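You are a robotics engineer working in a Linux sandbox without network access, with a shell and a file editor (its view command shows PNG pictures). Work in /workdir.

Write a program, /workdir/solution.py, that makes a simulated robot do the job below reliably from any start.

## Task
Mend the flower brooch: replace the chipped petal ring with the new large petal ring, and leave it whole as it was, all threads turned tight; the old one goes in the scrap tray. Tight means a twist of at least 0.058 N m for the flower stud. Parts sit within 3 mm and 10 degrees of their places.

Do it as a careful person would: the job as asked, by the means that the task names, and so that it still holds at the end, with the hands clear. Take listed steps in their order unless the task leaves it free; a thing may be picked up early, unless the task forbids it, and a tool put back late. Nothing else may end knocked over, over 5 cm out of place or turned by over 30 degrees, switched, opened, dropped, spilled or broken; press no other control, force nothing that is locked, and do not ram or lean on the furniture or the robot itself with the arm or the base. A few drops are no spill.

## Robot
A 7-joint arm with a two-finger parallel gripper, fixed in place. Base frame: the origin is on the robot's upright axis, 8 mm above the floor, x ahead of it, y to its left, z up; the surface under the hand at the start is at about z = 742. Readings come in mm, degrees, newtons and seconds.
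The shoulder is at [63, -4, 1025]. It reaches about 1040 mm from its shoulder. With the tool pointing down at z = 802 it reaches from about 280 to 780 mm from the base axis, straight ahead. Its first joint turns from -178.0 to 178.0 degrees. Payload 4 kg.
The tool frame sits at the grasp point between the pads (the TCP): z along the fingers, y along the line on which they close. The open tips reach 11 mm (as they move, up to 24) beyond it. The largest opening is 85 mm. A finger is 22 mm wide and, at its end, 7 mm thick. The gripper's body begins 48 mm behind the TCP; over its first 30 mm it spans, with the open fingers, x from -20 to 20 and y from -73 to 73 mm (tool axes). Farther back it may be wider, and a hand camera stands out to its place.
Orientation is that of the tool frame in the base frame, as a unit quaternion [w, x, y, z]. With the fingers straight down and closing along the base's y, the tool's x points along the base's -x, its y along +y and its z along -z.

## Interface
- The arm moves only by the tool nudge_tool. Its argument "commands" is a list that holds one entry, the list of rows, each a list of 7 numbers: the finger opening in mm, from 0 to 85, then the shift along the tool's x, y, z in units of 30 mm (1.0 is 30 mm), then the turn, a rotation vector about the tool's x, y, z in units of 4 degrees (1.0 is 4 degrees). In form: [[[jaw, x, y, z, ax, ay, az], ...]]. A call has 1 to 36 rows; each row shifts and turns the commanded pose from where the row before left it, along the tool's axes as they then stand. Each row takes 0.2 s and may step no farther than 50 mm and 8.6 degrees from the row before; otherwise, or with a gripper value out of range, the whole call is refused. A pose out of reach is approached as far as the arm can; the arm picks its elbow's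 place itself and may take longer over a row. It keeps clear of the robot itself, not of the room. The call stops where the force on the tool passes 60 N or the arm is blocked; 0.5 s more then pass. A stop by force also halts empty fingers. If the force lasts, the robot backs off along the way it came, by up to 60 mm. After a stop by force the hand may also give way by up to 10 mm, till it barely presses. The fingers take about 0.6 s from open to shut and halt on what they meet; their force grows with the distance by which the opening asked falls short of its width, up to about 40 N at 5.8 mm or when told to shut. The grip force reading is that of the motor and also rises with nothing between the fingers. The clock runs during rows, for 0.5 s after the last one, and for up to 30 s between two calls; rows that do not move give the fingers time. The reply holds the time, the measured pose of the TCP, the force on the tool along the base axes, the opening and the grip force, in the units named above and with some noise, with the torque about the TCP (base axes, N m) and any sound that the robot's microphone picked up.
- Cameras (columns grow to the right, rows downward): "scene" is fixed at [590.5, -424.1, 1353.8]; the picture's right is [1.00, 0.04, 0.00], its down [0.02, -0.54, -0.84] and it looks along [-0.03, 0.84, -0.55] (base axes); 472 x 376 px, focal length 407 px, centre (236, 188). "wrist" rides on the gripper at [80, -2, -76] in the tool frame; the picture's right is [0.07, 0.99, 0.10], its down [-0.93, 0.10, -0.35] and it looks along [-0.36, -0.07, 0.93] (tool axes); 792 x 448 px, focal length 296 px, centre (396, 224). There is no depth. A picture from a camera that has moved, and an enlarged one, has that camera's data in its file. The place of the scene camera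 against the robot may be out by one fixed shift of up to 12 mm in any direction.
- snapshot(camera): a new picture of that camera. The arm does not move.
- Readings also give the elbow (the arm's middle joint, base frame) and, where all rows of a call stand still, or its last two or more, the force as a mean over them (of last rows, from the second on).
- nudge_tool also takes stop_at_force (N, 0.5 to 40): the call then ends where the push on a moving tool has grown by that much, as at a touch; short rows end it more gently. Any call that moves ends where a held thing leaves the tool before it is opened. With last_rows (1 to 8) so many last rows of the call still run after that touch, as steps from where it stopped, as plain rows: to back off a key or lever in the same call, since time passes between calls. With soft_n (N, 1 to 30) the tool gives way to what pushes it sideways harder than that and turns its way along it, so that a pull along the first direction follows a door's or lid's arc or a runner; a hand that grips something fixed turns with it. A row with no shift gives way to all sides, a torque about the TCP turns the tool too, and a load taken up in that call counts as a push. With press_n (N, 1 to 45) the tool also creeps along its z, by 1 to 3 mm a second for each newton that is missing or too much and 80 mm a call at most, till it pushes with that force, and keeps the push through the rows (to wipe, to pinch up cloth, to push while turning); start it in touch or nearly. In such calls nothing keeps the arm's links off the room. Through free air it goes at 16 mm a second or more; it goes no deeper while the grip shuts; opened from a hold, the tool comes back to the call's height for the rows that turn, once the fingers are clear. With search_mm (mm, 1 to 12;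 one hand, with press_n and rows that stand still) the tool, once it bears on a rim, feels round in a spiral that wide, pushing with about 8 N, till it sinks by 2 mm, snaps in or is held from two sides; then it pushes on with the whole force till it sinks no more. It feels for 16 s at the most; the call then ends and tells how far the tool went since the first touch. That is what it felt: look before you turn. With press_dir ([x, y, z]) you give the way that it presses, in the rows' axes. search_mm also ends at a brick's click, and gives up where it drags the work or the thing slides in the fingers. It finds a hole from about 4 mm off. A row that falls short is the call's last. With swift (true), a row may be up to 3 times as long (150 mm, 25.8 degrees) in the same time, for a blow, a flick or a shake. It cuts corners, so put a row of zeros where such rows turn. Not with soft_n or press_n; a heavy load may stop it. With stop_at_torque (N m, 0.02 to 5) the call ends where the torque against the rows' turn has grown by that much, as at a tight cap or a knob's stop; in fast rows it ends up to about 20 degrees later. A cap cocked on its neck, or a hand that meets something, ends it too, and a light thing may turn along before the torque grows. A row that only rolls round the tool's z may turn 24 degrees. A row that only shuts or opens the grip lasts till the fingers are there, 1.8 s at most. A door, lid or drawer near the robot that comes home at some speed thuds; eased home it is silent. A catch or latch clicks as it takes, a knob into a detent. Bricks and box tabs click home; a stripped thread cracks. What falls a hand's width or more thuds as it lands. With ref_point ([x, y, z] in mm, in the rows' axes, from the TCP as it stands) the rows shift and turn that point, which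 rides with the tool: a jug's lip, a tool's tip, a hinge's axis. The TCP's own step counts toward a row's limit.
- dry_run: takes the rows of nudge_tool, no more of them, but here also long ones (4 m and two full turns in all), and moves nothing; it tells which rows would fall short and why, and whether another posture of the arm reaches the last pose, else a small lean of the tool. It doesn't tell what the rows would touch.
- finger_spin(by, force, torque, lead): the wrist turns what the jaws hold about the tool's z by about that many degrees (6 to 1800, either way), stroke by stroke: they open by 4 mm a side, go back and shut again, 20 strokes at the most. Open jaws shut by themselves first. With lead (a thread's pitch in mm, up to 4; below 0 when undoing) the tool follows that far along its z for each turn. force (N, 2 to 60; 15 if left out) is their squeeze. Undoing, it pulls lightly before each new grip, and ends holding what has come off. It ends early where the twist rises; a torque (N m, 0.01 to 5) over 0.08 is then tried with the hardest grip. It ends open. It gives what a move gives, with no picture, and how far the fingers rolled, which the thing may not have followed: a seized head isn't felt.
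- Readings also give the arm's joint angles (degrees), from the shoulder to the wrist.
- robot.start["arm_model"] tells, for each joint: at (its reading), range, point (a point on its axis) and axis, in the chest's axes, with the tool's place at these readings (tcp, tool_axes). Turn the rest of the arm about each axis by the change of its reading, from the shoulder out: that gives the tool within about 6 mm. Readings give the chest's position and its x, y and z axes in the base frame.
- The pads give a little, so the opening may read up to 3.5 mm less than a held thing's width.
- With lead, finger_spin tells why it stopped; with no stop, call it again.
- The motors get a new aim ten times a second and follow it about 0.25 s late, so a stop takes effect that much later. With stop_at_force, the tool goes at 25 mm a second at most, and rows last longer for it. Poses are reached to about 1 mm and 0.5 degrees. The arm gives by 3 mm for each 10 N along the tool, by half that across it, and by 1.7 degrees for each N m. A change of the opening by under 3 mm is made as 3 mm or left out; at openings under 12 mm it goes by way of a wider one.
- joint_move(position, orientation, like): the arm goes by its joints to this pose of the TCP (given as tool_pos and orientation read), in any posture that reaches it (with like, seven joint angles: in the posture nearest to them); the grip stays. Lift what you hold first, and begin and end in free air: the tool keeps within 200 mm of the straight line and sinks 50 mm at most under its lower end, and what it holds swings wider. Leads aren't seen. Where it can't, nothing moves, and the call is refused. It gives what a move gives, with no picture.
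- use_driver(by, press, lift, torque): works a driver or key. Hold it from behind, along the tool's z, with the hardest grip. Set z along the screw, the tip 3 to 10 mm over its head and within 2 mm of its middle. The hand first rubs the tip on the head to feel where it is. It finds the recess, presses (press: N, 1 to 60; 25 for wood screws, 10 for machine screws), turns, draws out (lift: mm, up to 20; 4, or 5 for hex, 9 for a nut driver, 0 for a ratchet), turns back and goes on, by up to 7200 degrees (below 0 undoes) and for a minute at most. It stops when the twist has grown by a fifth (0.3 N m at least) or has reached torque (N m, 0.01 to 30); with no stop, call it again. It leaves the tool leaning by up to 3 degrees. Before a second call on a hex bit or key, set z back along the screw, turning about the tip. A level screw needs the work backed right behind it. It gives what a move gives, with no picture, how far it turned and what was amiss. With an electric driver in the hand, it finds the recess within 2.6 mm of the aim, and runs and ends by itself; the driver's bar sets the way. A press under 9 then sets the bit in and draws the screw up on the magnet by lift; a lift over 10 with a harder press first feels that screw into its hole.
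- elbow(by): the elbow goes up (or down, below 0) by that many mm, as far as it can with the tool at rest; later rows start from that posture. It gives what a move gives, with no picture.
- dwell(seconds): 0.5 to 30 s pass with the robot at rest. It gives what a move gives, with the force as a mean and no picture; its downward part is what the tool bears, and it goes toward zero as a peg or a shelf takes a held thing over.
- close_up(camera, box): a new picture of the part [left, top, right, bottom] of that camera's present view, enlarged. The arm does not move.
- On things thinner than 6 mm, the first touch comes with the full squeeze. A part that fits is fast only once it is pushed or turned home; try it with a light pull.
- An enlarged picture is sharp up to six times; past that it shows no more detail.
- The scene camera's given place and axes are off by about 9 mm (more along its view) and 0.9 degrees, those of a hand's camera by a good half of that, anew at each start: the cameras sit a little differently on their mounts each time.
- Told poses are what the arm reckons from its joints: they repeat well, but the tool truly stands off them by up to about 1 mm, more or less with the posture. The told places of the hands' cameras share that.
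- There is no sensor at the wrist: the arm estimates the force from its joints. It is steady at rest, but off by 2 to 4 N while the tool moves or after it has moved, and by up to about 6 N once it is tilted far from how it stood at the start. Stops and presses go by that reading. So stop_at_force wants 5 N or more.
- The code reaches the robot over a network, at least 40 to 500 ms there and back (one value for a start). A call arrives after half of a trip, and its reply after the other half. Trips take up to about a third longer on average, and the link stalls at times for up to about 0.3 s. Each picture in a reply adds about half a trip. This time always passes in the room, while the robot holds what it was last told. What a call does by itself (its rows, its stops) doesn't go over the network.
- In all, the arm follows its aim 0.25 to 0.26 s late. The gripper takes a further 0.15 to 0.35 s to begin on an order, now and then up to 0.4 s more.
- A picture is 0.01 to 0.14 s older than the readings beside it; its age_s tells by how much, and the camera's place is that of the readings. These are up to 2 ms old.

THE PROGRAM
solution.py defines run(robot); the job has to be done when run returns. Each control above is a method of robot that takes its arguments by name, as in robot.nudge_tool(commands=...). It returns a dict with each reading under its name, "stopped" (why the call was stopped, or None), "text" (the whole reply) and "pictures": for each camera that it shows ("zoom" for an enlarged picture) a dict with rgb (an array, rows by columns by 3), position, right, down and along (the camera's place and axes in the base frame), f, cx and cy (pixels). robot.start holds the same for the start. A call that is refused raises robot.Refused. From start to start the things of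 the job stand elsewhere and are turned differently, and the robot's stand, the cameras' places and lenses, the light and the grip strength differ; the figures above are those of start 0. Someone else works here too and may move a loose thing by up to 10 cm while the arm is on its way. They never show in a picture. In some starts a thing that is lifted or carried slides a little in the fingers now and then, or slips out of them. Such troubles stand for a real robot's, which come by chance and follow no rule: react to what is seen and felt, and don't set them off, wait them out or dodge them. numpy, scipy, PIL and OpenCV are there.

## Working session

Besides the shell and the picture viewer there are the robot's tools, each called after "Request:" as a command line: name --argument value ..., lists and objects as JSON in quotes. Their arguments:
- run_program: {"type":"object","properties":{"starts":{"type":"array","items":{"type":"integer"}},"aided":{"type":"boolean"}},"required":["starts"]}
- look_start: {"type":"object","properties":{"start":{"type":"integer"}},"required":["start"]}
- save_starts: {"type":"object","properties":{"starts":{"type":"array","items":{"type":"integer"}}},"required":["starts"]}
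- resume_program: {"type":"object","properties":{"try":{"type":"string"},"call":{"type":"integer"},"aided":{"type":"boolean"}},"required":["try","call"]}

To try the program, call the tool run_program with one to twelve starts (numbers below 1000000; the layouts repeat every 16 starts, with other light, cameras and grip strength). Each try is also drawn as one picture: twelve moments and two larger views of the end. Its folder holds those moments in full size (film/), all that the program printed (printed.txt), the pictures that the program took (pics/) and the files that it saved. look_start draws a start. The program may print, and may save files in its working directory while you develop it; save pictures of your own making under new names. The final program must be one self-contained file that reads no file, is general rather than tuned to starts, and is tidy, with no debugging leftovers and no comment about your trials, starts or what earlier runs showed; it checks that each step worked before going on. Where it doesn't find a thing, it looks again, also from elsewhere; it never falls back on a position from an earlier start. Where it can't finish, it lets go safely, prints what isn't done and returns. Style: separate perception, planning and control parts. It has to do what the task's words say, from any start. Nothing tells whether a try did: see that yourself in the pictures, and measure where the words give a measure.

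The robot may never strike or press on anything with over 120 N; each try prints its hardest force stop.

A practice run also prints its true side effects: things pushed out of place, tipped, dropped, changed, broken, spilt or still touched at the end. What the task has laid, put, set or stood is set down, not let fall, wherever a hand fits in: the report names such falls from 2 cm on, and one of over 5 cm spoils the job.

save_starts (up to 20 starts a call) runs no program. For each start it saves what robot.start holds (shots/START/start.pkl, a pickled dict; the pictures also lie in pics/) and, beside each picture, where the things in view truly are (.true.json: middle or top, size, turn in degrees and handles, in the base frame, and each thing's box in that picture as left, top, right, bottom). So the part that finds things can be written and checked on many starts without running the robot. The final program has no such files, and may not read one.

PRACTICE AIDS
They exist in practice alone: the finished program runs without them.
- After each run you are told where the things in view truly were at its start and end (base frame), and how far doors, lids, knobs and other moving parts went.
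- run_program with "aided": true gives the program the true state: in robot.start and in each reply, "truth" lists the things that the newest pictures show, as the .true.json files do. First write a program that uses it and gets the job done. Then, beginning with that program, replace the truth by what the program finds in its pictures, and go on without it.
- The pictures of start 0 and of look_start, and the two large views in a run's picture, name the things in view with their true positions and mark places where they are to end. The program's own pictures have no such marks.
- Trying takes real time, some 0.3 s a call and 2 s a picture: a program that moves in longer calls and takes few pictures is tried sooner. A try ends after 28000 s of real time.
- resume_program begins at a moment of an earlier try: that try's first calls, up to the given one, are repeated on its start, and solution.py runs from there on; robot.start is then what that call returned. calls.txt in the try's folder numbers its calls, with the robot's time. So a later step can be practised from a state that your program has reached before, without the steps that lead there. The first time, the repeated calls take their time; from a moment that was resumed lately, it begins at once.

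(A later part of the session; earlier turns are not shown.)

View /workdir/runs/051_start1017/film.png

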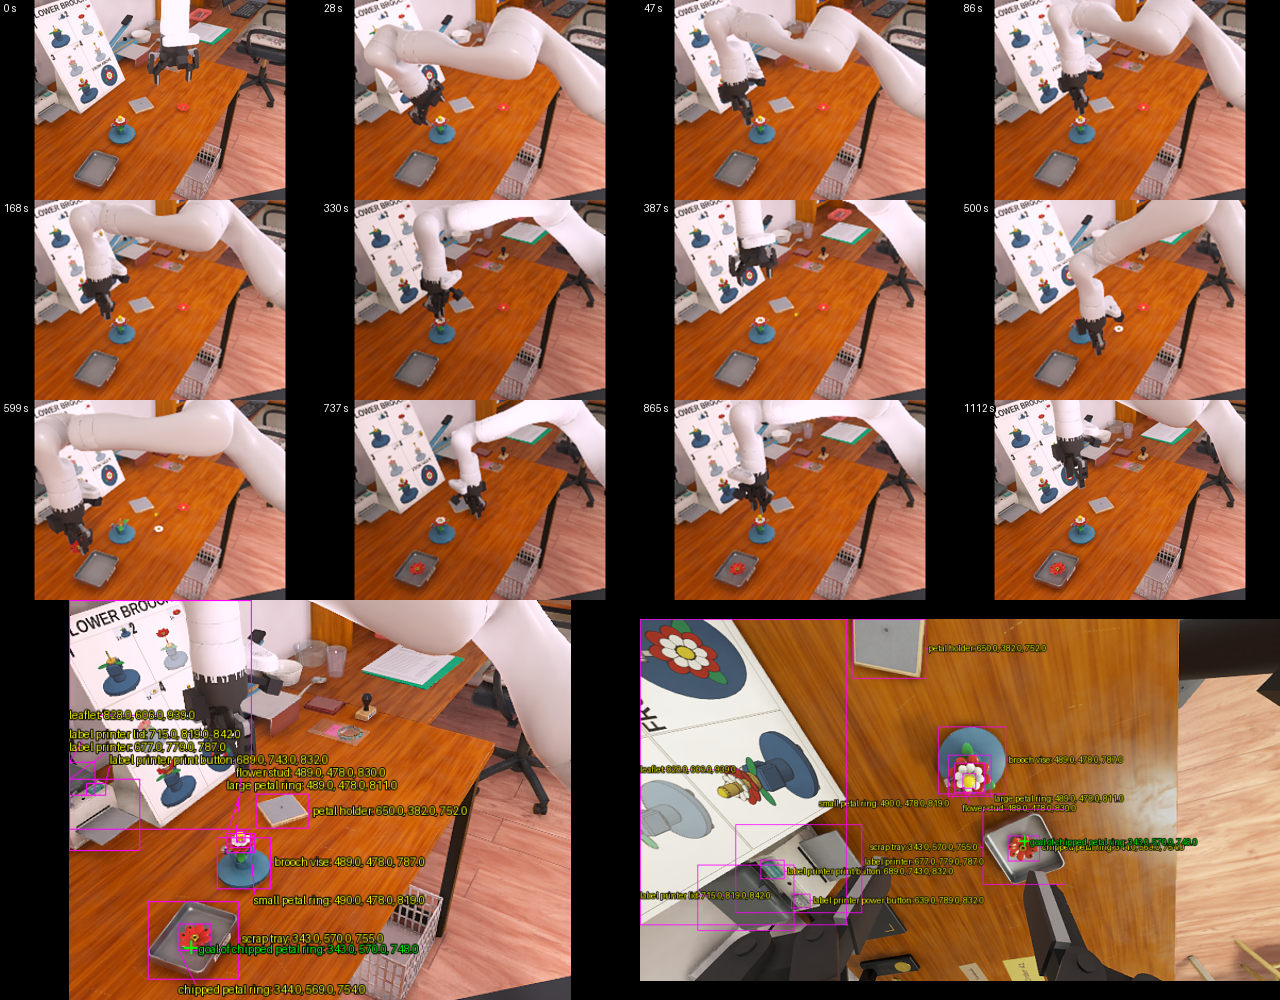

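```bash
cd /workdir; ls runs/051_start1017 runs/051_start1017/film; cat runs/051_start1017/printed.txt; for s in $(seq 1016 1027); do echo == $s; grep -n finger_spin runs/051_start$s/calls.txt | cut -c1-330; done; sed -n '/^# -* the job/,$p' solution.py | head -5; grep -n "^# ---" solution.py
```

```text
runs/051_start1017:
calls.txt
film
film.png
pics
printed.txt
solution.py

runs/051_start1017/film:
00_0s.png
01_28s.png
02_47s.png
03_86s.png
04_168s.png
05_330s.png
06_387s.png
07_500s.png
08_599s.png
09_737s.png
10_865s.png
11_1112s.png
Trying again: a part slipped from the fingers.
Trying again: a part slipped from the fingers.
The brooch is mended and the chipped ring is in the scrap tray.
== 1016
48:48 195.7 s finger_spin
61:61 278.6 s finger_spin
74:74 328.2 s finger_spin
231:231 576.9 s finger_spin
245:245 660.2 s finger_spin
257:257 737.2 s finger_spin
== 1017
40:40 156.9 s finger_spin
56:56 245.7 s finger_spin
71:71 330.0 s finger_spin
296:296 850.6 s finger_spin
310:310 935.9 s finger_spin
323:323 1022.3 s finger_spin
340:340 1080.5 s finger_spin
== 1018
40:40 183.9 s finger_spin
54:54 271.1 s finger_spin
205:205 590.9 s finger_spin
218:218 678.5 s finger_spin
231:231 761.2 s finger_spin
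== 1019
40:40 163.3 s finger_spin
53:53 249.2 s finger_spin
65:65 316.2 s finger_spin
220:220 593.2 s finger_spin
231:231 677.1 s finger_spin
243:243 763.3 s finger_spin
255:255 816.1 s finger_spin
== 1020
44:44 182.5 s finger_spin
57:57 264.0 s finger_spin
212:212 506.2 s finger_spin
225:225 589.8 s finger_spin
238:238 678.5 s finger_spin
== 1021
39:39 186.8 s finger_spin
54:54 291.4 s finger_spin
67:67 327.2 s finger_spin
221:221 627.6 s finger_spin
235:235 714.1 s finger_spin
247:247 799.8 s finger_spin
260:260 837.3 s finger_spin
== 1022
46:46 186.2 s finger_spin
60:60 287.4 s finger_spin
75:75 323.4 s finger_spin
231:231 588.0 s finger_spin
243:243 670.2 s finger_spin
256:256 755.4 s finger_spin
270:270 789.7 s finger_spin
== 1023
37:37 172.8 s finger_spin
51:51 275.6 s finger_spin
63:63 310.3 s finger_spin
216:216 597.4 s finger_spin
227:227 680.5 s finger_spin
239:239 766.1 s finger_spin
252:252 805.2 s finger_spin
== 1024
40:40 170.7 s finger_spin
55:55 262.5 s finger_spin
69:69 350.3 s finger_spin
222:222 667.3 s finger_spin
235:235 756.3 s finger_spin
248:248 846.0 s finger_spin
263:263 906.3 s finger_spin
== 1025
38:38 161.6 s finger_spin
52:52 265.9 s finger_spin
65:65 319.2 s finger_spin
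220:220 624.8 s finger_spin
232:232 710.7 s finger_spin
246:246 800.3 s finger_spin
259:259 840.6 s finger_spin
== 1026
46:46 181.3 s finger_spin
64:64 284.3 s finger_spin
80:80 367.1 s finger_spin
235:235 601.7 s finger_spin
248:248 682.7 s finger_spin
262:262 765.9 s finger_spin
279:279 829.0 s finger_spin
== 1027
40:40 162.6 s finger_spin
54:54 251.3 s finger_spin
67:67 319.6 s finger_spin
216:216 594.6 s finger_spin
229:229 680.5 s finger_spin
246:246 773.9 s finger_spin
262:262 815.8 s finger_spin
# --------------------------------------------------------------------------- the job

THREAD_PITCH = 0.7
TIGHT_TORQUE = 0.11
MAX_STEPS, MAX_SETBACKS = 90, 12
24:# --------------------------------------------------------------------------- geometry
118:# --------------------------------------------------------------------------- perception: shapes
229:# --------------------------------------------------------------------------- perception: pictures
461:# --------------------------------------------------------------------------- perception: the things
593:# --------------------------------------------------------------------------- perception: finding things
856:# --------------------------------------------------------------------------- planning
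1193:# --------------------------------------------------------------------------- control
1334:# --------------------------------------------------------------------------- the job
```

```bash
cd /workdir && cat src/90_job.py
```

```text
# --------------------------------------------------------------------------- the job

THREAD_PITCH = 0.7
TIGHT_TORQUE = 0.11
MAX_STEPS, MAX_SETBACKS = 90, 12


class Mender:
    """Does the job step by step, looking before and after each."""

    def __init__(self, robot):
        self.arm = Arm(robot)
        self.eyes = Eyes(robot, self.arm)
        self.bench = None
        self.part = self.held = None    # what the hand holds, and its pose in the tool frame
        self.overviews = []

    # ---- looking

    def go(self, hand):
        self.arm.travel(hand, self.bench.desk + TRAVEL_HEIGHT, 15.0 if self.part else 30.0)

    def load(self):
        if not self.part:
            return []
        half = np.abs(self.held.R[:, 2]) * self.part.height / 2 + np.hypot(*self.held.R[:, :2].T) * self.part.radius
        return [(self.held.p - half - 1, self.held.p + half + 1)]

    def vise_candidates(self):
        """Where the vise may stand: by the scene picture, then from a sweep of the hand."""
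        ahead = np.array([620, 0, ROUGH_DESK])
        for direction in (None, 30, 0, 60, -30, -60):
            if direction is not None:
                self.arm.unfold(viewpoint(turn(direction * UP) @ ahead, ROUGH_DESK + 270, 0, 0))
            feet = vise_feet(self.eyes.scene() if direction is None else self.eyes.wide())
            yield from [foot for foot in feet if level_distance(foot, SHOULDER) < 740][:2]

    def study_brooch(self, place):
        """Looks at the brooch from all sides, which also tells how the wrist camera sits."""
        self.arm.unfold(viewpoint(place, ROUGH_DESK + 260, 0, 20))
        feet = [foot for foot in vise_feet(self.eyes.wide()) if level_distance(foot, place) < 150]
        if not feet:
            raise Setback("this is not the vise")
        middle, views, blossoms = at_height(feet[0], ROUGH_DESK + SMALL_RING.seat), [], []
        for stance in CALIBRATION_VIEWS:
            self.arm.move(calibration_hand(middle, *stance))
            views.append(self.eyes.zoom(middle, 42))
            blossoms.append(find_blossom(views[-1], middle))
            if not blossoms[-1]:
                raise Setback("no brooch is to be seen here")
            numbers, middle = calibrate_roughly(views, blossoms)
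            self.eyes.correction = camera_correction(numbers)
        self.eyes.correction, self.bench = calibrate(views, blossoms)

    def find_brooch(self):
        self.arm.set_jaw(85)
        for place in self.vise_candidates():
            try:
                return self.study_brooch(place)
            except TROUBLES as setback:
                print(f"Looking again: {setback}.")
                self.eyes.correction = upright([0, 0, 0])
                self.arm.rise(ROUGH_DESK + 260)
        raise Setback("the brooch was not found")

    def seek(self, name, find, first=()):
        """What find(view) gives from the first viewpoints or, failing that, from lookouts over the desk."""
        for hand in (*first, *lookouts(self.bench, self.bench.vise.p)):
            self.go(hand)
            found = find(self.eyes.wide(self.load()))
            if found:
                return found
        raise Setback(f"the {name} was not found")

    def look_at_vise(self):
        """Finds the vise from above, and moves what is on its post along with it."""
        bench = self.bench
        for _ in range(3):
            self.go(viewpoint(bench.vise.p, bench.desk + TRAVEL_HEIGHT))
            view = self.eyes.zoom(bench.vise.p + 30 * UP, 66, self.load())
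            close = find_vise(view, bench, 25)
            bench.move_vise(close or self.seek("vise", lambda wide: find_vise(wide, bench, 200)))
            if close:
                return view
        raise Setback("the vise cannot be made out")

    def look_at_tray(self):
        """Finds the tray, till two looks agree."""
        bench = self.bench
        for _ in range(4):
            known = bench.tray
            first = [viewpoint(known.p, bench.desk + TRAVEL_HEIGHT + 20, past=40)] if known else []
            bench.move_tray(self.seek("scrap tray", lambda view: find_tray(view, bench), first))
            if known and level_distance(known.p, bench.tray.p) < 15:
                return
        raise Setback("the scrap tray cannot be made out")

    def examine(self, part, guess, view, heights=()):
        """Closes in on what a view seems to show, measuring it anew at each height and from close by."""
        bench, views = self.bench, [view]
        for height in (*heights, None):
            guess = measure_at_rest(views[-2:], bench, part, guess, FROM_AFAR if height else 0.0)
            if not (guess and could_lie(bench, part, guess)):
                return None
            if part is NEW_RING and not height and not bench.at_post(guess):
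                bench.holder = find_box(self.eyes.wide(), bench, HOLDER_SIZE, guess.p, 150) or bench.holder
            self.arm.jaw = part.width * bench.size + 23
            self.go(viewpoint(guess.p, bench.desk + height) if height else close_viewpoint(bench, part, guess))
            views.append(self.eyes.zoom(guess.p, part.radius + (30 if height else 14)))
        place = measure_at_rest(views[-2:], bench, part, guess)
        if place and part is not STUD:
            place = right_way_up(views[-2:], bench, part, place)
        return place if place and could_lie(bench, part, place) else None

    def look_near(self, part, guess):
        """Looks for a part where it should be."""
        bench = self.bench
        if level_distance(guess.p, bench.vise.p) < 25:
            view, guess = self.look_at_vise(), bench.places[part]
        else:
            self.go(viewpoint(guess.p, bench.desk + TRAVEL_HEIGHT))
            view = self.eyes.zoom(guess.p, part.radius + 45)
        spotted = [pose for _, pose in spot_part(view, bench, part, guess.p, 45)[:2]]
        return next(filter(None, (self.examine(part, pose, view) for pose in (guess, *spotted))), None)

    def hunt(self, part, near):
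        """Searches the whole desk for a part."""
        bench, tried = self.bench, []
        for hand in lookouts(bench, near):
            self.arm.jaw = 85.0
            self.go(hand)
            hits = [(score, pose, tile) for tile in self.eyes.tiles()
                    for score, pose in spot_part(tile, bench, part, tile.on_level(tile.centre, bench.desk), 220)]
            fresh = [hit for hit in best_first(hits) if sum(level_distance(hit[1].p, p) < 15 for p in tried) < 2]
            for _, pose, tile in fresh[:4]:
                tried.append(pose.p)
                place = self.examine(part, pose, tile, (LOOKOUT_HEIGHT, TRAVEL_HEIGHT))
                if place:
                    return place
        raise Setback(f"the {part.name} was not found")

    def locate(self, part):
        """Finds a part and measures how it lies."""
        bench = self.bench
        bench.places[part] = self.look_near(part, bench.places[part]) or self.hunt(part, bench.places[part].p)
        if part is bench.lost:
            bench.lost = None
        return bench.places[part]

    def survey(self):
        """Makes sure of the tray and the new ring before anything is taken apart."""
        bench, rings = self.bench, []
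        for hand in lookouts(bench, bench.vise.p):
            self.go(hand)
            self.overviews.append(self.eyes.wide())
            bench.tray = bench.tray or find_tray(self.overviews[-1], bench)
            rings += spot_part(self.overviews[-1], bench, NEW_RING, hand.p, WIDE_SIGHT)
            if bench.tray and rings and len(self.overviews) > 1:
                break
        if not bench.tray:
            self.look_at_tray()
        bench.places[NEW_RING] = best_first(rings)[0][1] if rings else self.hunt(NEW_RING, bench.vise.p)

    def inspect(self):
        """Looks the finished work over: the old ring in the tray, then the brooch."""
        bench = self.bench
        self.look_at_tray()
        self.locate(OLD_RING)
        views = [self.look_at_vise()]
        self.go(viewpoint(bench.vise.p, bench.desk + TRAVEL_HEIGHT, past=0))
        views.append(self.eyes.zoom(bench.seat(SMALL_RING).p, 42))
        for ring in (NEW_RING, SMALL_RING):
            place = measure_covered_ring(views, bench, ring)
            if not place:
                raise Setback(f"the {ring.name} cannot be made out in the brooch")
            bench.places[ring] = place

    # ---- handling

    def check_hold(self):
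        """Measures how the part sits in the fingers now; tells whether it could be made out."""
        if not self.arm.gripping:
            raise Setback(f"the {self.part.name} is not in the fingers")
        view = self.eyes.zoom((self.arm.pose @ self.held).p, self.part.radius + 14)
        held = measure_held(view, self.bench, self.part, self.held)
        self.held = held or self.held
        return held is not None

    def reach_round(self, part, swing=HOME_SWING):
        """Brings the open fingers round a part; for a pinch, their tips go right down to what it lies on."""
        bench, place = self.bench, self.bench.places[part]
        hand = plan_grasp(bench, part, place, swing)
        self.arm.jaw = jaw_openings(bench, part, place)[0]
        self.go(hand.backed(24))
        height, step, beyond = (10, 1.0, 5) if needs_pinch(bench, part, place) else (16, 2.0, 0)
        self.arm.settle(hand.backed(height))
        if self.arm.feel(hand, step, beyond) > 3:
            bench.hemmed = part
            raise Setback(f"something is in the way at the {part.name}")

    def slide_free(self, part):
        """Presses lightly on a part with the shut fingers and slides it toward the open."""
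        hand, shift = plan_slide(self.bench, part, self.bench.places[part])
        self.bench.hemmed, self.arm.jaw = None, 0.0
        self.go(hand.backed(30))
        self.arm.feel(hand, beyond=10)
        self.arm.wipe(shift, 5)
        self.bench.places[part] = self.bench.places[part].shifted(shift)
        self.arm.move(self.arm.aim.backed(30), 8.0)

    def take_up(self, part):
        """Shuts the fingers on the part between them and lifts it."""
        place = self.bench.places.pop(part)
        self.part, self.held = part, self.arm.pose.inverse() @ place
        self.arm.set_jaw(jaw_openings(self.bench, part, place)[1])
        self.arm.move(self.arm.aim.shifted(32 * UP) if self.bench.at_post(place) else self.arm.aim.backed(32), 3.0)
        self.check_hold()

    def release(self):
        """Opens the fingers, draws back and sees how the part lies."""
        part, place = self.part, self.arm.pose @ self.held
        self.bench.places[part], self.part = place, None
        self.arm.set_jaw(jaw_openings(self.bench, part, place)[0])
        self.arm.move(self.arm.aim.backed(28), 8.0)
        seen = place.tilt < 10 and measure_part([self.eyes.zoom(place.p, part.radius + 14)], self.bench, part, place)
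        self.bench.places[part] = seen if seen and seen.near(place, 4, 10) else self.locate(part)

    def set_down(self, spot):
        bench, part = self.bench, self.part
        self.go(plan_setting_down(bench, part, self.held, spot).shifted(30 * UP))
        self.check_hold()
        hand = plan_setting_down(bench, part, self.held, spot)
        self.go(hand.shifted(25 * UP))
        if self.arm.feel(hand.shifted(6 * UP), 4.0) > 3 or abs(self.arm.feel(hand, beyond=6)) > 5:
            self.overviews.clear()
            raise Setback(f"the {part.name} finds no rest there")
        self.release()

    def put_aside(self):
        def spot_in(*views):
            self.overviews += views
            return parking_spot(self.bench, self.part, self.held, *free_desk(self.overviews, self.bench.vise))

        spot = spot_in() if self.overviews else None
        self.set_down((spot or self.seek("bare desk", spot_in)).p)

    def scrap(self):
        self.look_at_tray()
        self.set_down(self.bench.tray.p + TRAY_FLOOR * UP)

    def mount(self):
        """Threads the held part on the post. The stud comes to rest on the post's tip."""
        part, bench = self.part, self.bench
        self.look_at_vise()
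        hand, clear = plan_mounting(bench, part, self.held)
        self.go(hand.shifted((clear + 18) * UP))
        if not still_there(self.eyes.zoom(bench.vise.p + 30 * UP, 66, self.load()), bench):
            raise Setback("the vise has moved")
        if not (self.check_hold() and goes_on_post(bench, part, self.held)):
            self.put_aside()
            return
        hand, clear = plan_mounting(bench, part, self.held)
        self.go(hand.shifted((clear + 12) * UP))
        self.arm.settle(hand.shifted((clear + 2) * UP))
        short = self.arm.feel(hand.shifted((clear - 2) * UP) if part is STUD else hand, beyond=5)
        if not -3.5 < short < (3 if part is STUD else clear - 6):
            raise Setback(f"the {part.name} did not go on the post")
        if part is STUD:
            self.start_thread()
        else:
            self.release()

    def spin(self, **options):
        """Turns the stud between the fingers and lifts it if it comes off; gives the reason for the stop."""
        bench, start = self.bench, self.arm.pose
        stopped = self.arm.spin(**options)
        bench.places[STUD] = bench.places[STUD].shifted((self.arm.pose.p[2] - start.p[2]) * UP)
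        if self.arm.opening < STUD.width * bench.size + 2:
            self.take_up(STUD)
        else:
            self.arm.move(self.arm.aim.backed(28), 8.0)
        return stopped

    def unscrew(self):
        self.reach_round(STUD, -90)
        if self.bench.thread == "tight":
            self.bench.thread = "loose"
        self.spin(by=-1800, lead=-THREAD_PITCH, force=25)

    def start_thread(self):
        self.bench.places[STUD], self.bench.thread, self.part = self.arm.pose @ self.held, "loose", None
        self.spin(by=200, lead=THREAD_PITCH, force=15, torque=TIGHT_TORQUE)

    def tighten(self):
        """Screws the stud down. A twist that rises before the stud is home means a crossed thread."""
        self.reach_round(STUD, 90)
        if "twist" in self.spin(by=1800, lead=THREAD_PITCH, force=15, torque=TIGHT_TORQUE):
            proud = self.locate(STUD).p[2] - self.bench.seat(STUD).p[2]
            self.bench.thread = "tight" if proud < 1.8 else "jammed"

    # ---- the order of the work

    def step(self, part, action):
        """Does the next piece of an action."""
        bench = self.bench
        if not self.part:
            self.locate(part)
            if next_action(bench) != (part, action):
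                return
            if action == "tighten":
                self.tighten()
            elif part is STUD and bench.on_post(STUD):
                self.unscrew()
            elif part is bench.hemmed and bench.places[part].p[2] < bench.desk + 35:
                self.slide_free(part)
            else:
                self.reach_round(part)
                self.take_up(part)
        elif self.part is OLD_RING:
            self.scrap()
        elif goes_on_post(bench, self.part, self.held):
            self.mount()
        else:
            self.put_aside()

    def recover(self):
        """After a setback: notes where a part was lost, and gets the hand clear."""
        self.arm.wait(2.0)
        self.bench.mishaps.append(self.arm.pose)
        if self.part and not self.arm.gripping:
            self.bench.places[self.part] = landing_place(self.bench, self.part, self.arm.pose @ self.held)
            self.bench.lost, self.part = self.part, None
        self.arm.rise(self.bench.desk + TRAVEL_HEIGHT)

    def mend(self):
        setbacks, upset = 0, False
        for _ in range(MAX_STEPS):
            try:
                if upset:
                    upset = False
                    self.recover()
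                todo = next_action(self.bench)
                if todo:
                    self.step(*todo)
                    continue
                self.inspect()
                if not next_action(self.bench):
                    return
            except TROUBLES as setback:
                setbacks, upset = setbacks + 1, True
                if setbacks > MAX_SETBACKS:
                    raise
                print(f"Trying again: {setback}.")
        raise Setback("the work makes no headway")

    def leave(self):
        """Sets down what the hand still holds, and lifts the hand clear."""
        desk = self.bench.desk if self.bench else ROUGH_DESK
        if self.part and self.arm.gripping:
            try:
                self.put_aside()
            except TROUBLES:
                self.arm.feel(Pose(at_height(self.arm.aim.p, desk), self.arm.aim.R), 3.0)
                self.arm.set_jaw(self.arm.opening + 13)
        self.arm.rise(desk + LOOKOUT_HEIGHT)


def run(robot):
    mender = Mender(robot)
    try:
        mender.find_brooch()
        mender.survey()
        mender.mend()
        print("The brooch is mended and the chipped ring is in the scrap tray.")
    except (*TROUBLES, robot.Refused) as reason:
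        faults = things_undone(mender.bench) if mender.bench else ["the brooch is as it was"]
        print(f"Stopped, as {reason}. Not done: {'; '.join(faults) or 'the last check'}.")
    try:
        mender.leave()
    except (*TROUBLES, robot.Refused) as reason:
        print(f"The hand is not clear: {reason}.")
```

```bash
cd /workdir; cmp solution.py runs/051_start1017/solution.py && echo "solution.py is the one tried"; grep -n -i -w "trial\|trials\|debug\|todo\|earlier\|aided\|truth\|harness" solution.py; grep -n "print(" solution.py; grep -n "dwell" runs/051_start1017/calls.txt | head -20; cat dev/sh.py; cat dev/state.py; ls runs/051_start1017/pics | grep png | tr '\n' ' '; cat src/80_control.py
```

```text
solution.py is the one tried
1675:                todo = next_action(self.bench)
1676:                if todo:
1677:                    self.step(*todo)
1394:                print(f"Looking again: {setback}.")
1686:                print(f"Trying again: {setback}.")
1707:        print("The brooch is mended and the chipped ring is in the scrap tray.")
1710:        print(f"Stopped, as {reason}. Not done: {'; '.join(faults) or 'the last check'}.")
1714:        print(f"The hand is not clear: {reason}.")
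1:1 1.1 s dwell
76:76 343.4 s dwell
118:118 480.9 s dwell
import sys,cv2,numpy as np,glob
run=sys.argv[1]; ims=[]
for n in sys.argv[2:]:
    f=glob.glob(f'/workdir/runs/{run}/pics/{int(n):03d}_*.png')[0]
    im=cv2.imread(f); s=330/max(im.shape[:2]); im=cv2.resize(im,None,fx=s,fy=s,interpolation=cv2.INTER_AREA)
    c=np.zeros((330,330,3),np.uint8); c[:im.shape[0],:im.shape[1]]=im; cv2.putText(c,n,(4,18),0,0.6,(255,255,255),2); ims.append(c)
while len(ims)%4: ims.append(np.zeros_like(ims[0]))
cv2.imwrite('/workdir/pics/m.png',np.vstack([np.hstack(ims[i:i+4]) for i in range(0,len(ims),4)]))
# prints python source that rebuilds the Mender's knowledge at a call of a run
exec(open('/workdir/dev/lib.py').read())
r,n=sys.argv[1],int(sys.argv[2])
c=[c for c in cases(r) if max(c['views'])<=n and c['kind']!='free'][-1]; v=getview(r,c['views'][-1]); corr=v.told.inverse()@v.camera; b=c['bench']
f=lambda p:'None' if p is None else 'camera_correction(np.array(%s))'%np.r_[p.p,turn_vector(p.R)].round(3).tolist()
print(f'''
def _restore(robot):
    m=Mender(_Robot(robot)); _S['m']=m
    m.eyes.correction={f(corr)}
    m.bench=Bench({b.size},{f(b.vise)},{f(b.tray)},{f(b.holder)})
    m.bench.places={{{", ".join(f"PARTS[{PARTS.index(k)}]: {f(p)}" for k,p in b.places.items())}}}
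    return m
''')
000_scene.png 000_wrist.png 002_wrist.png 004_scene.png 007_wrist.png 009_zoom.png 012_zoom.png 014_zoom.png 017_zoom.png 020_zoom.png 022_zoom.png 025_zoom.png 028_zoom.png 032_wrist.png 035_wrist.png 038_zoom.png 041_zoom.png 058_zoom.png 061_zoom.png 075_zoom.png 079_zoom.png 091_zoom.png 096_zoom.png 098_zoom.png 099_zoom.png 101_zoom.png 102_zoom.png 103_zoom.png 104_zoom.png 106_zoom.png 108_zoom.png 111_zoom.png 113_zoom.png 116_zoom.png 120_zoom.png 123_zoom.png 133_zoom.png 138_zoom.png 145_zoom.png 152_zoom.png 155_zoom.png 158_zoom.png 159_zoom.png 160_zoom.png 161_zoom.png 162_zoom.png 163_zoom.png 164_zoom.png 166_zoom.png 168_zoom.png 172_zoom.png 175_zoom.png 178_zoom.png 188_zoom.png 192_wrist.png 195_zoom.png 201_zoom.png 204_zoom.png 205_wrist.png 208_zoom.png 218_zoom.png 221_zoom.png 224_zoom.png 225_zoom.png 234_zoom.png 237_zoom.png 240_zoom.png 250_zoom.png 253_zoom.png 256_zoom.png 257_zoom.png 266_zoom.png 269_zoom.png 272_zoom.png 284_zoom.png 288_zoom.png 298_zoom.png 301_zoom.png 304_zoom.png 307_zoom.png 315_zoom.png 319_zoom.png 322_zoom.png 323_zoom.png 333_zoom.png 335_zoom.png 349_zoom.png 351_zoom.png 363_zoom.png 366_zoom.png 381_zoom.png 384_zoom.png 387_wrist.png 389_zoom.png 392_zoom.png 395_zoom.png 397_zoom.png # --------------------------------------------------------------------------- control

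class Arm:
    """Moves the hand. `aim` is the pose that the robot's commanded pose stands for."""

    def __init__(self, robot):
        self.robot = robot
        self.wait(0.5)
        self.aim, self.jaw = self.pose, min(85.0, self.opening)

    def _read(self, reply):
        w, x, y, z = reply["orientation"]
        self.pose = Pose(np.array(reply["tool_pos"], float), Rotation.from_quat([x, y, z, w]).as_matrix())
        self.opening, self.last_joint = reply["grip_width"], reply["joint angles"][-1]
        return reply["stopped"] or ""

    def _follow(self, poses, **options):
        """Sends one call's rows; tells why it was stopped, and whether it got there."""
        rows = []
        for before, pose in zip([self.aim, *poses], poses):
            step = before.inverse() @ pose
            rows.append([float(v) for v in (self.jaw, *step.p / 30, *turn_vector(step.R) / 4)])
        stopped = self._read(self.robot.nudge_tool(commands=[rows], **options))
        arrived = not stopped and self.pose.near(poses[-1], 5, 2.5)
        self.aim = poses[-1] if arrived else self.pose
        if "left the tool" in stopped:
            raise Setback("a part slipped from the fingers")
        return stopped, arrived

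    def wait(self, seconds):
        self._read(self.robot.dwell(seconds=seconds))

    def unfold(self, goal):
        """Goes to a pose high over the desk, into a posture with the elbow up."""
        x, y, z, w = Rotation.from_matrix(goal.R).as_quat().tolist()
        posture = [azimuth(goal.p), 40, 0, 70, 0, 70, swing_of(goal)]
        self._read(self.robot.joint_move(position=goal.p.tolist(), orientation=[w, x, y, z], like=posture))
        self.aim = self.pose

    def move(self, goal, step=30.0):
        """Goes through free air."""
        for _ in range(8):
            poses = [*waypoints(self.aim, goal, step, self.last_joint), goal]
            stopped, arrived = self._follow(poses[:36])
            if stopped:
                raise Setback(f"the arm was stopped: {stopped}")
            if arrived and len(poses) <= 36:
                return
            step *= 1.0 if arrived else 0.7
        raise Setback("the arm does not reach there")

    def settle(self, goal):
        """Goes to a nearby pose in short stretches, taking out after each what error the arm has."""
        for pose in [*waypoints(self.aim, goal, 3.5, self.last_joint)[:-1], goal, goal, goal]:
            self.move(pose)
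            if pose is goal and level_distance(self.pose.p, goal.p) < 0.5 and self.pose.near(goal, 1.0, 0.6):
                return
            self.aim = pose.nudged(0.5 * np.concatenate(pose.gap_to(self.pose)))

    def feel(self, goal, step=1.0, beyond=0.0):
        """Goes slowly down to a pose, or up to `beyond` mm under it, till something holds the hand up.

        Tells how far over the pose that was. A stop on the way counts only when it repeats itself.
        """
        short = math.inf
        for _ in range(10):
            poses = waypoints(self.aim, goal.shifted(-beyond * UP), step, self.last_joint)
            stopped, _ = self._follow(poses[:36], stop_at_force=5)
            before, short = short, self.pose.p[2] - goal.p[2]
            if (stopped or len(poses) <= 36) and (short < 1.5 or before - short < 0.5):
                break
        return short

    def wipe(self, shift, force):
        """Shifts the hand while it presses on what is under it."""
        self._follow(waypoints(self.aim, self.aim.shifted(shift), 1.0, self.last_joint), press_n=force)
        self.aim = self.pose

    def rise(self, z):
        if self.aim.p[2] < z - 2:
            raised = Pose(at_height(self.aim.p, z), self.aim.R)
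            self.move(within_reach(raised, raised.p), 20.0)

    def travel(self, goal, z, step):
        """Goes to a pose, making its way sideways at height z or higher."""
        if level_distance(self.aim.p, goal.p) > 15 or not self.aim.near(goal, math.inf, 15):
            self.rise(z)
            if goal.p[2] < z - 2:
                over = Pose(at_height(goal.p, z), goal.R)
                self.move(within_reach(over, over.p), step)
        self.move(goal, step)

    def set_jaw(self, opening):
        self.jaw = float(np.clip(opening, 0, 85))
        self._follow([self.aim] * 2)

    def spin(self, **options):
        """Turns what is between the fingers; tells why it stopped."""
        stopped = self._read(self.robot.finger_spin(**options))
        self.aim, self.jaw = self.pose, self.opening
        return stopped

    @property
    def gripping(self):
        return abs(self.opening - self.jaw) > 0.8


class Eyes:
    """Takes pictures. `load` holds a box in the tool frame round what the hand carries."""

    def __init__(self, robot, arm):
        self.robot, self.arm, self.correction = robot, arm, upright([0, 0, 0])
        self.lens = self.wide()

    def _view(self, picture, load):
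        return View(picture, self.correction, self.arm.pose, [*hand_boxes(self.arm.opening), *load])

    def scene(self):
        return View(self.robot.snapshot(camera="scene")["pictures"]["scene"])

    def wide(self, load=()):
        return self._view(self.robot.snapshot(camera="wrist")["pictures"]["wrist"], load)

    def _enlarged(self, box, load=()):
        return self._view(self.robot.close_up(camera="wrist", box=[int(v) for v in box])["pictures"]["zoom"], load)

    def tiles(self):
        """Enlarged pictures that together cover the wide one."""
        height, width = self.lens.rgb.shape[:2]
        for x, y in ((0.3, 0), (0.3, 0.3), (0.3, 0.6), (0, 0), (0, 0.3), (0.6, 0), (0.6, 0.3)):
            yield self._enlarged([x * width, y * height, (x + 0.4) * width, (y + 0.4) * height])

    def zoom(self, point, radius, load=()):
        """An enlarged picture of what lies within `radius` of a point."""
        camera = self.arm.pose @ self.lens.tool.inverse() @ self.lens.told @ self.correction
        pixels = self.lens.project(point + wreath(radius, 0, 8) @ camera.R.T, camera)
        size = np.array(self.lens.rgb.shape[1::-1])
        low = np.clip(pixels.min(0), 0, size - 60)
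        return self._enlarged([*low, *np.clip(pixels.max(0), low + 60, size)], load)
```

```bash
cd /workdir && python dev/sh.py 051_start1017 91 96 108 113 123 133 138 145 152 155 172 178 && sed -n '70,78p;112,120p' runs/051_start1017/calls.txt
```

```text
70 270.6 s nudge_tool
71 330.0 s finger_spin
72 331.1 s nudge_tool
73 334.2 s nudge_tool
74 334.4 s close_up
75 340.7 s nudge_tool
76 343.4 s dwell
77 347.8 s nudge_tool
78 348.0 s close_up
112 469.2 s nudge_tool
113 472.1 s nudge_tool
114 474.2 s nudge_tool
115 474.5 s close_up
116 475.9 s nudge_tool
117 478.2 s nudge_tool
118 480.9 s dwell
119 483.0 s nudge_tool
120 486.9 s nudge_tool
```

View /workdir/pics/m.png

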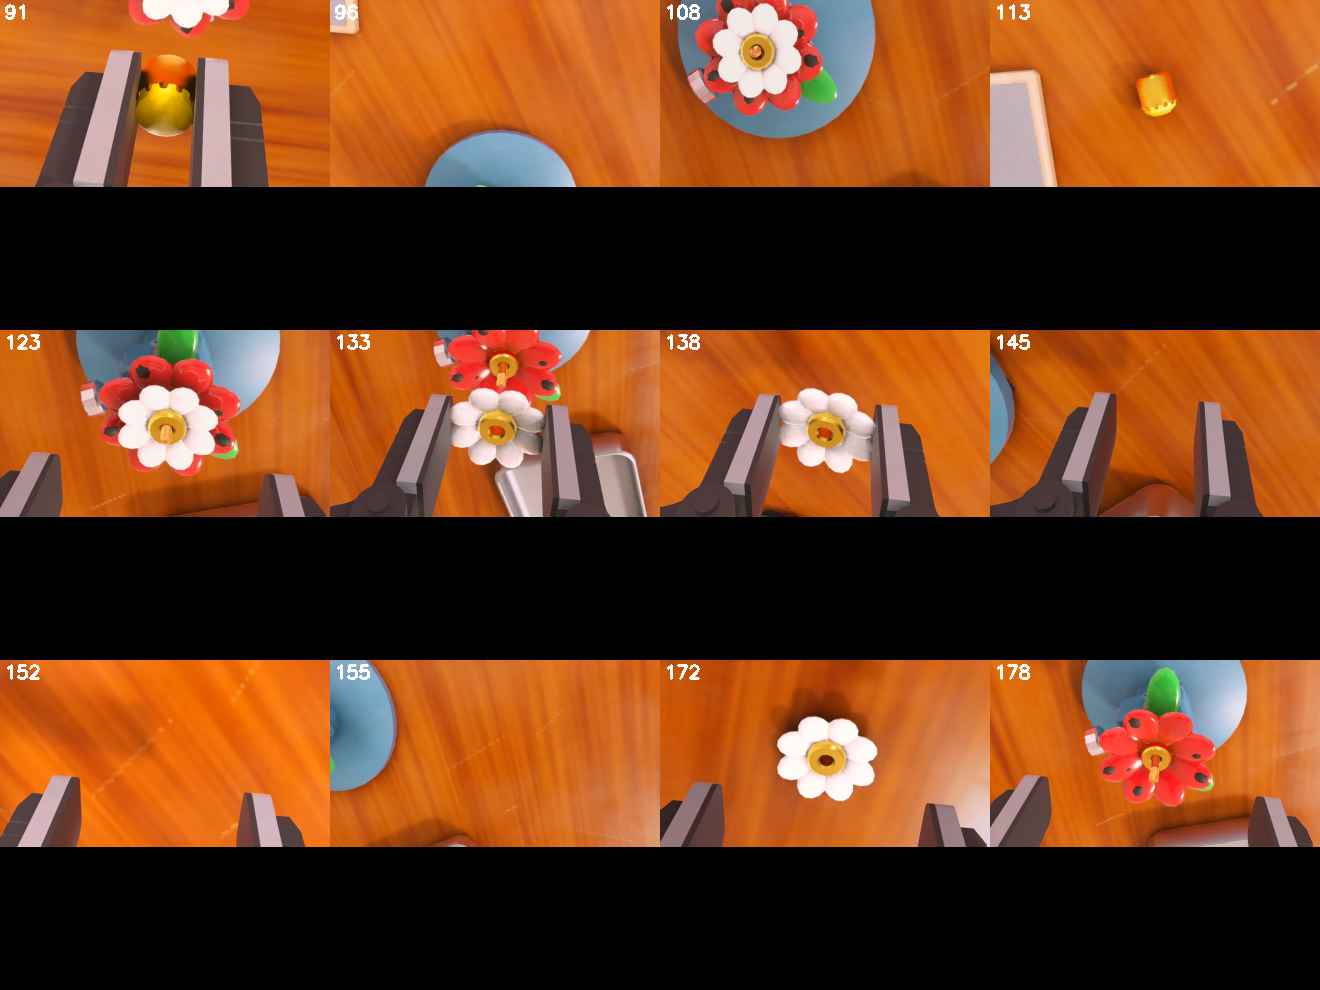

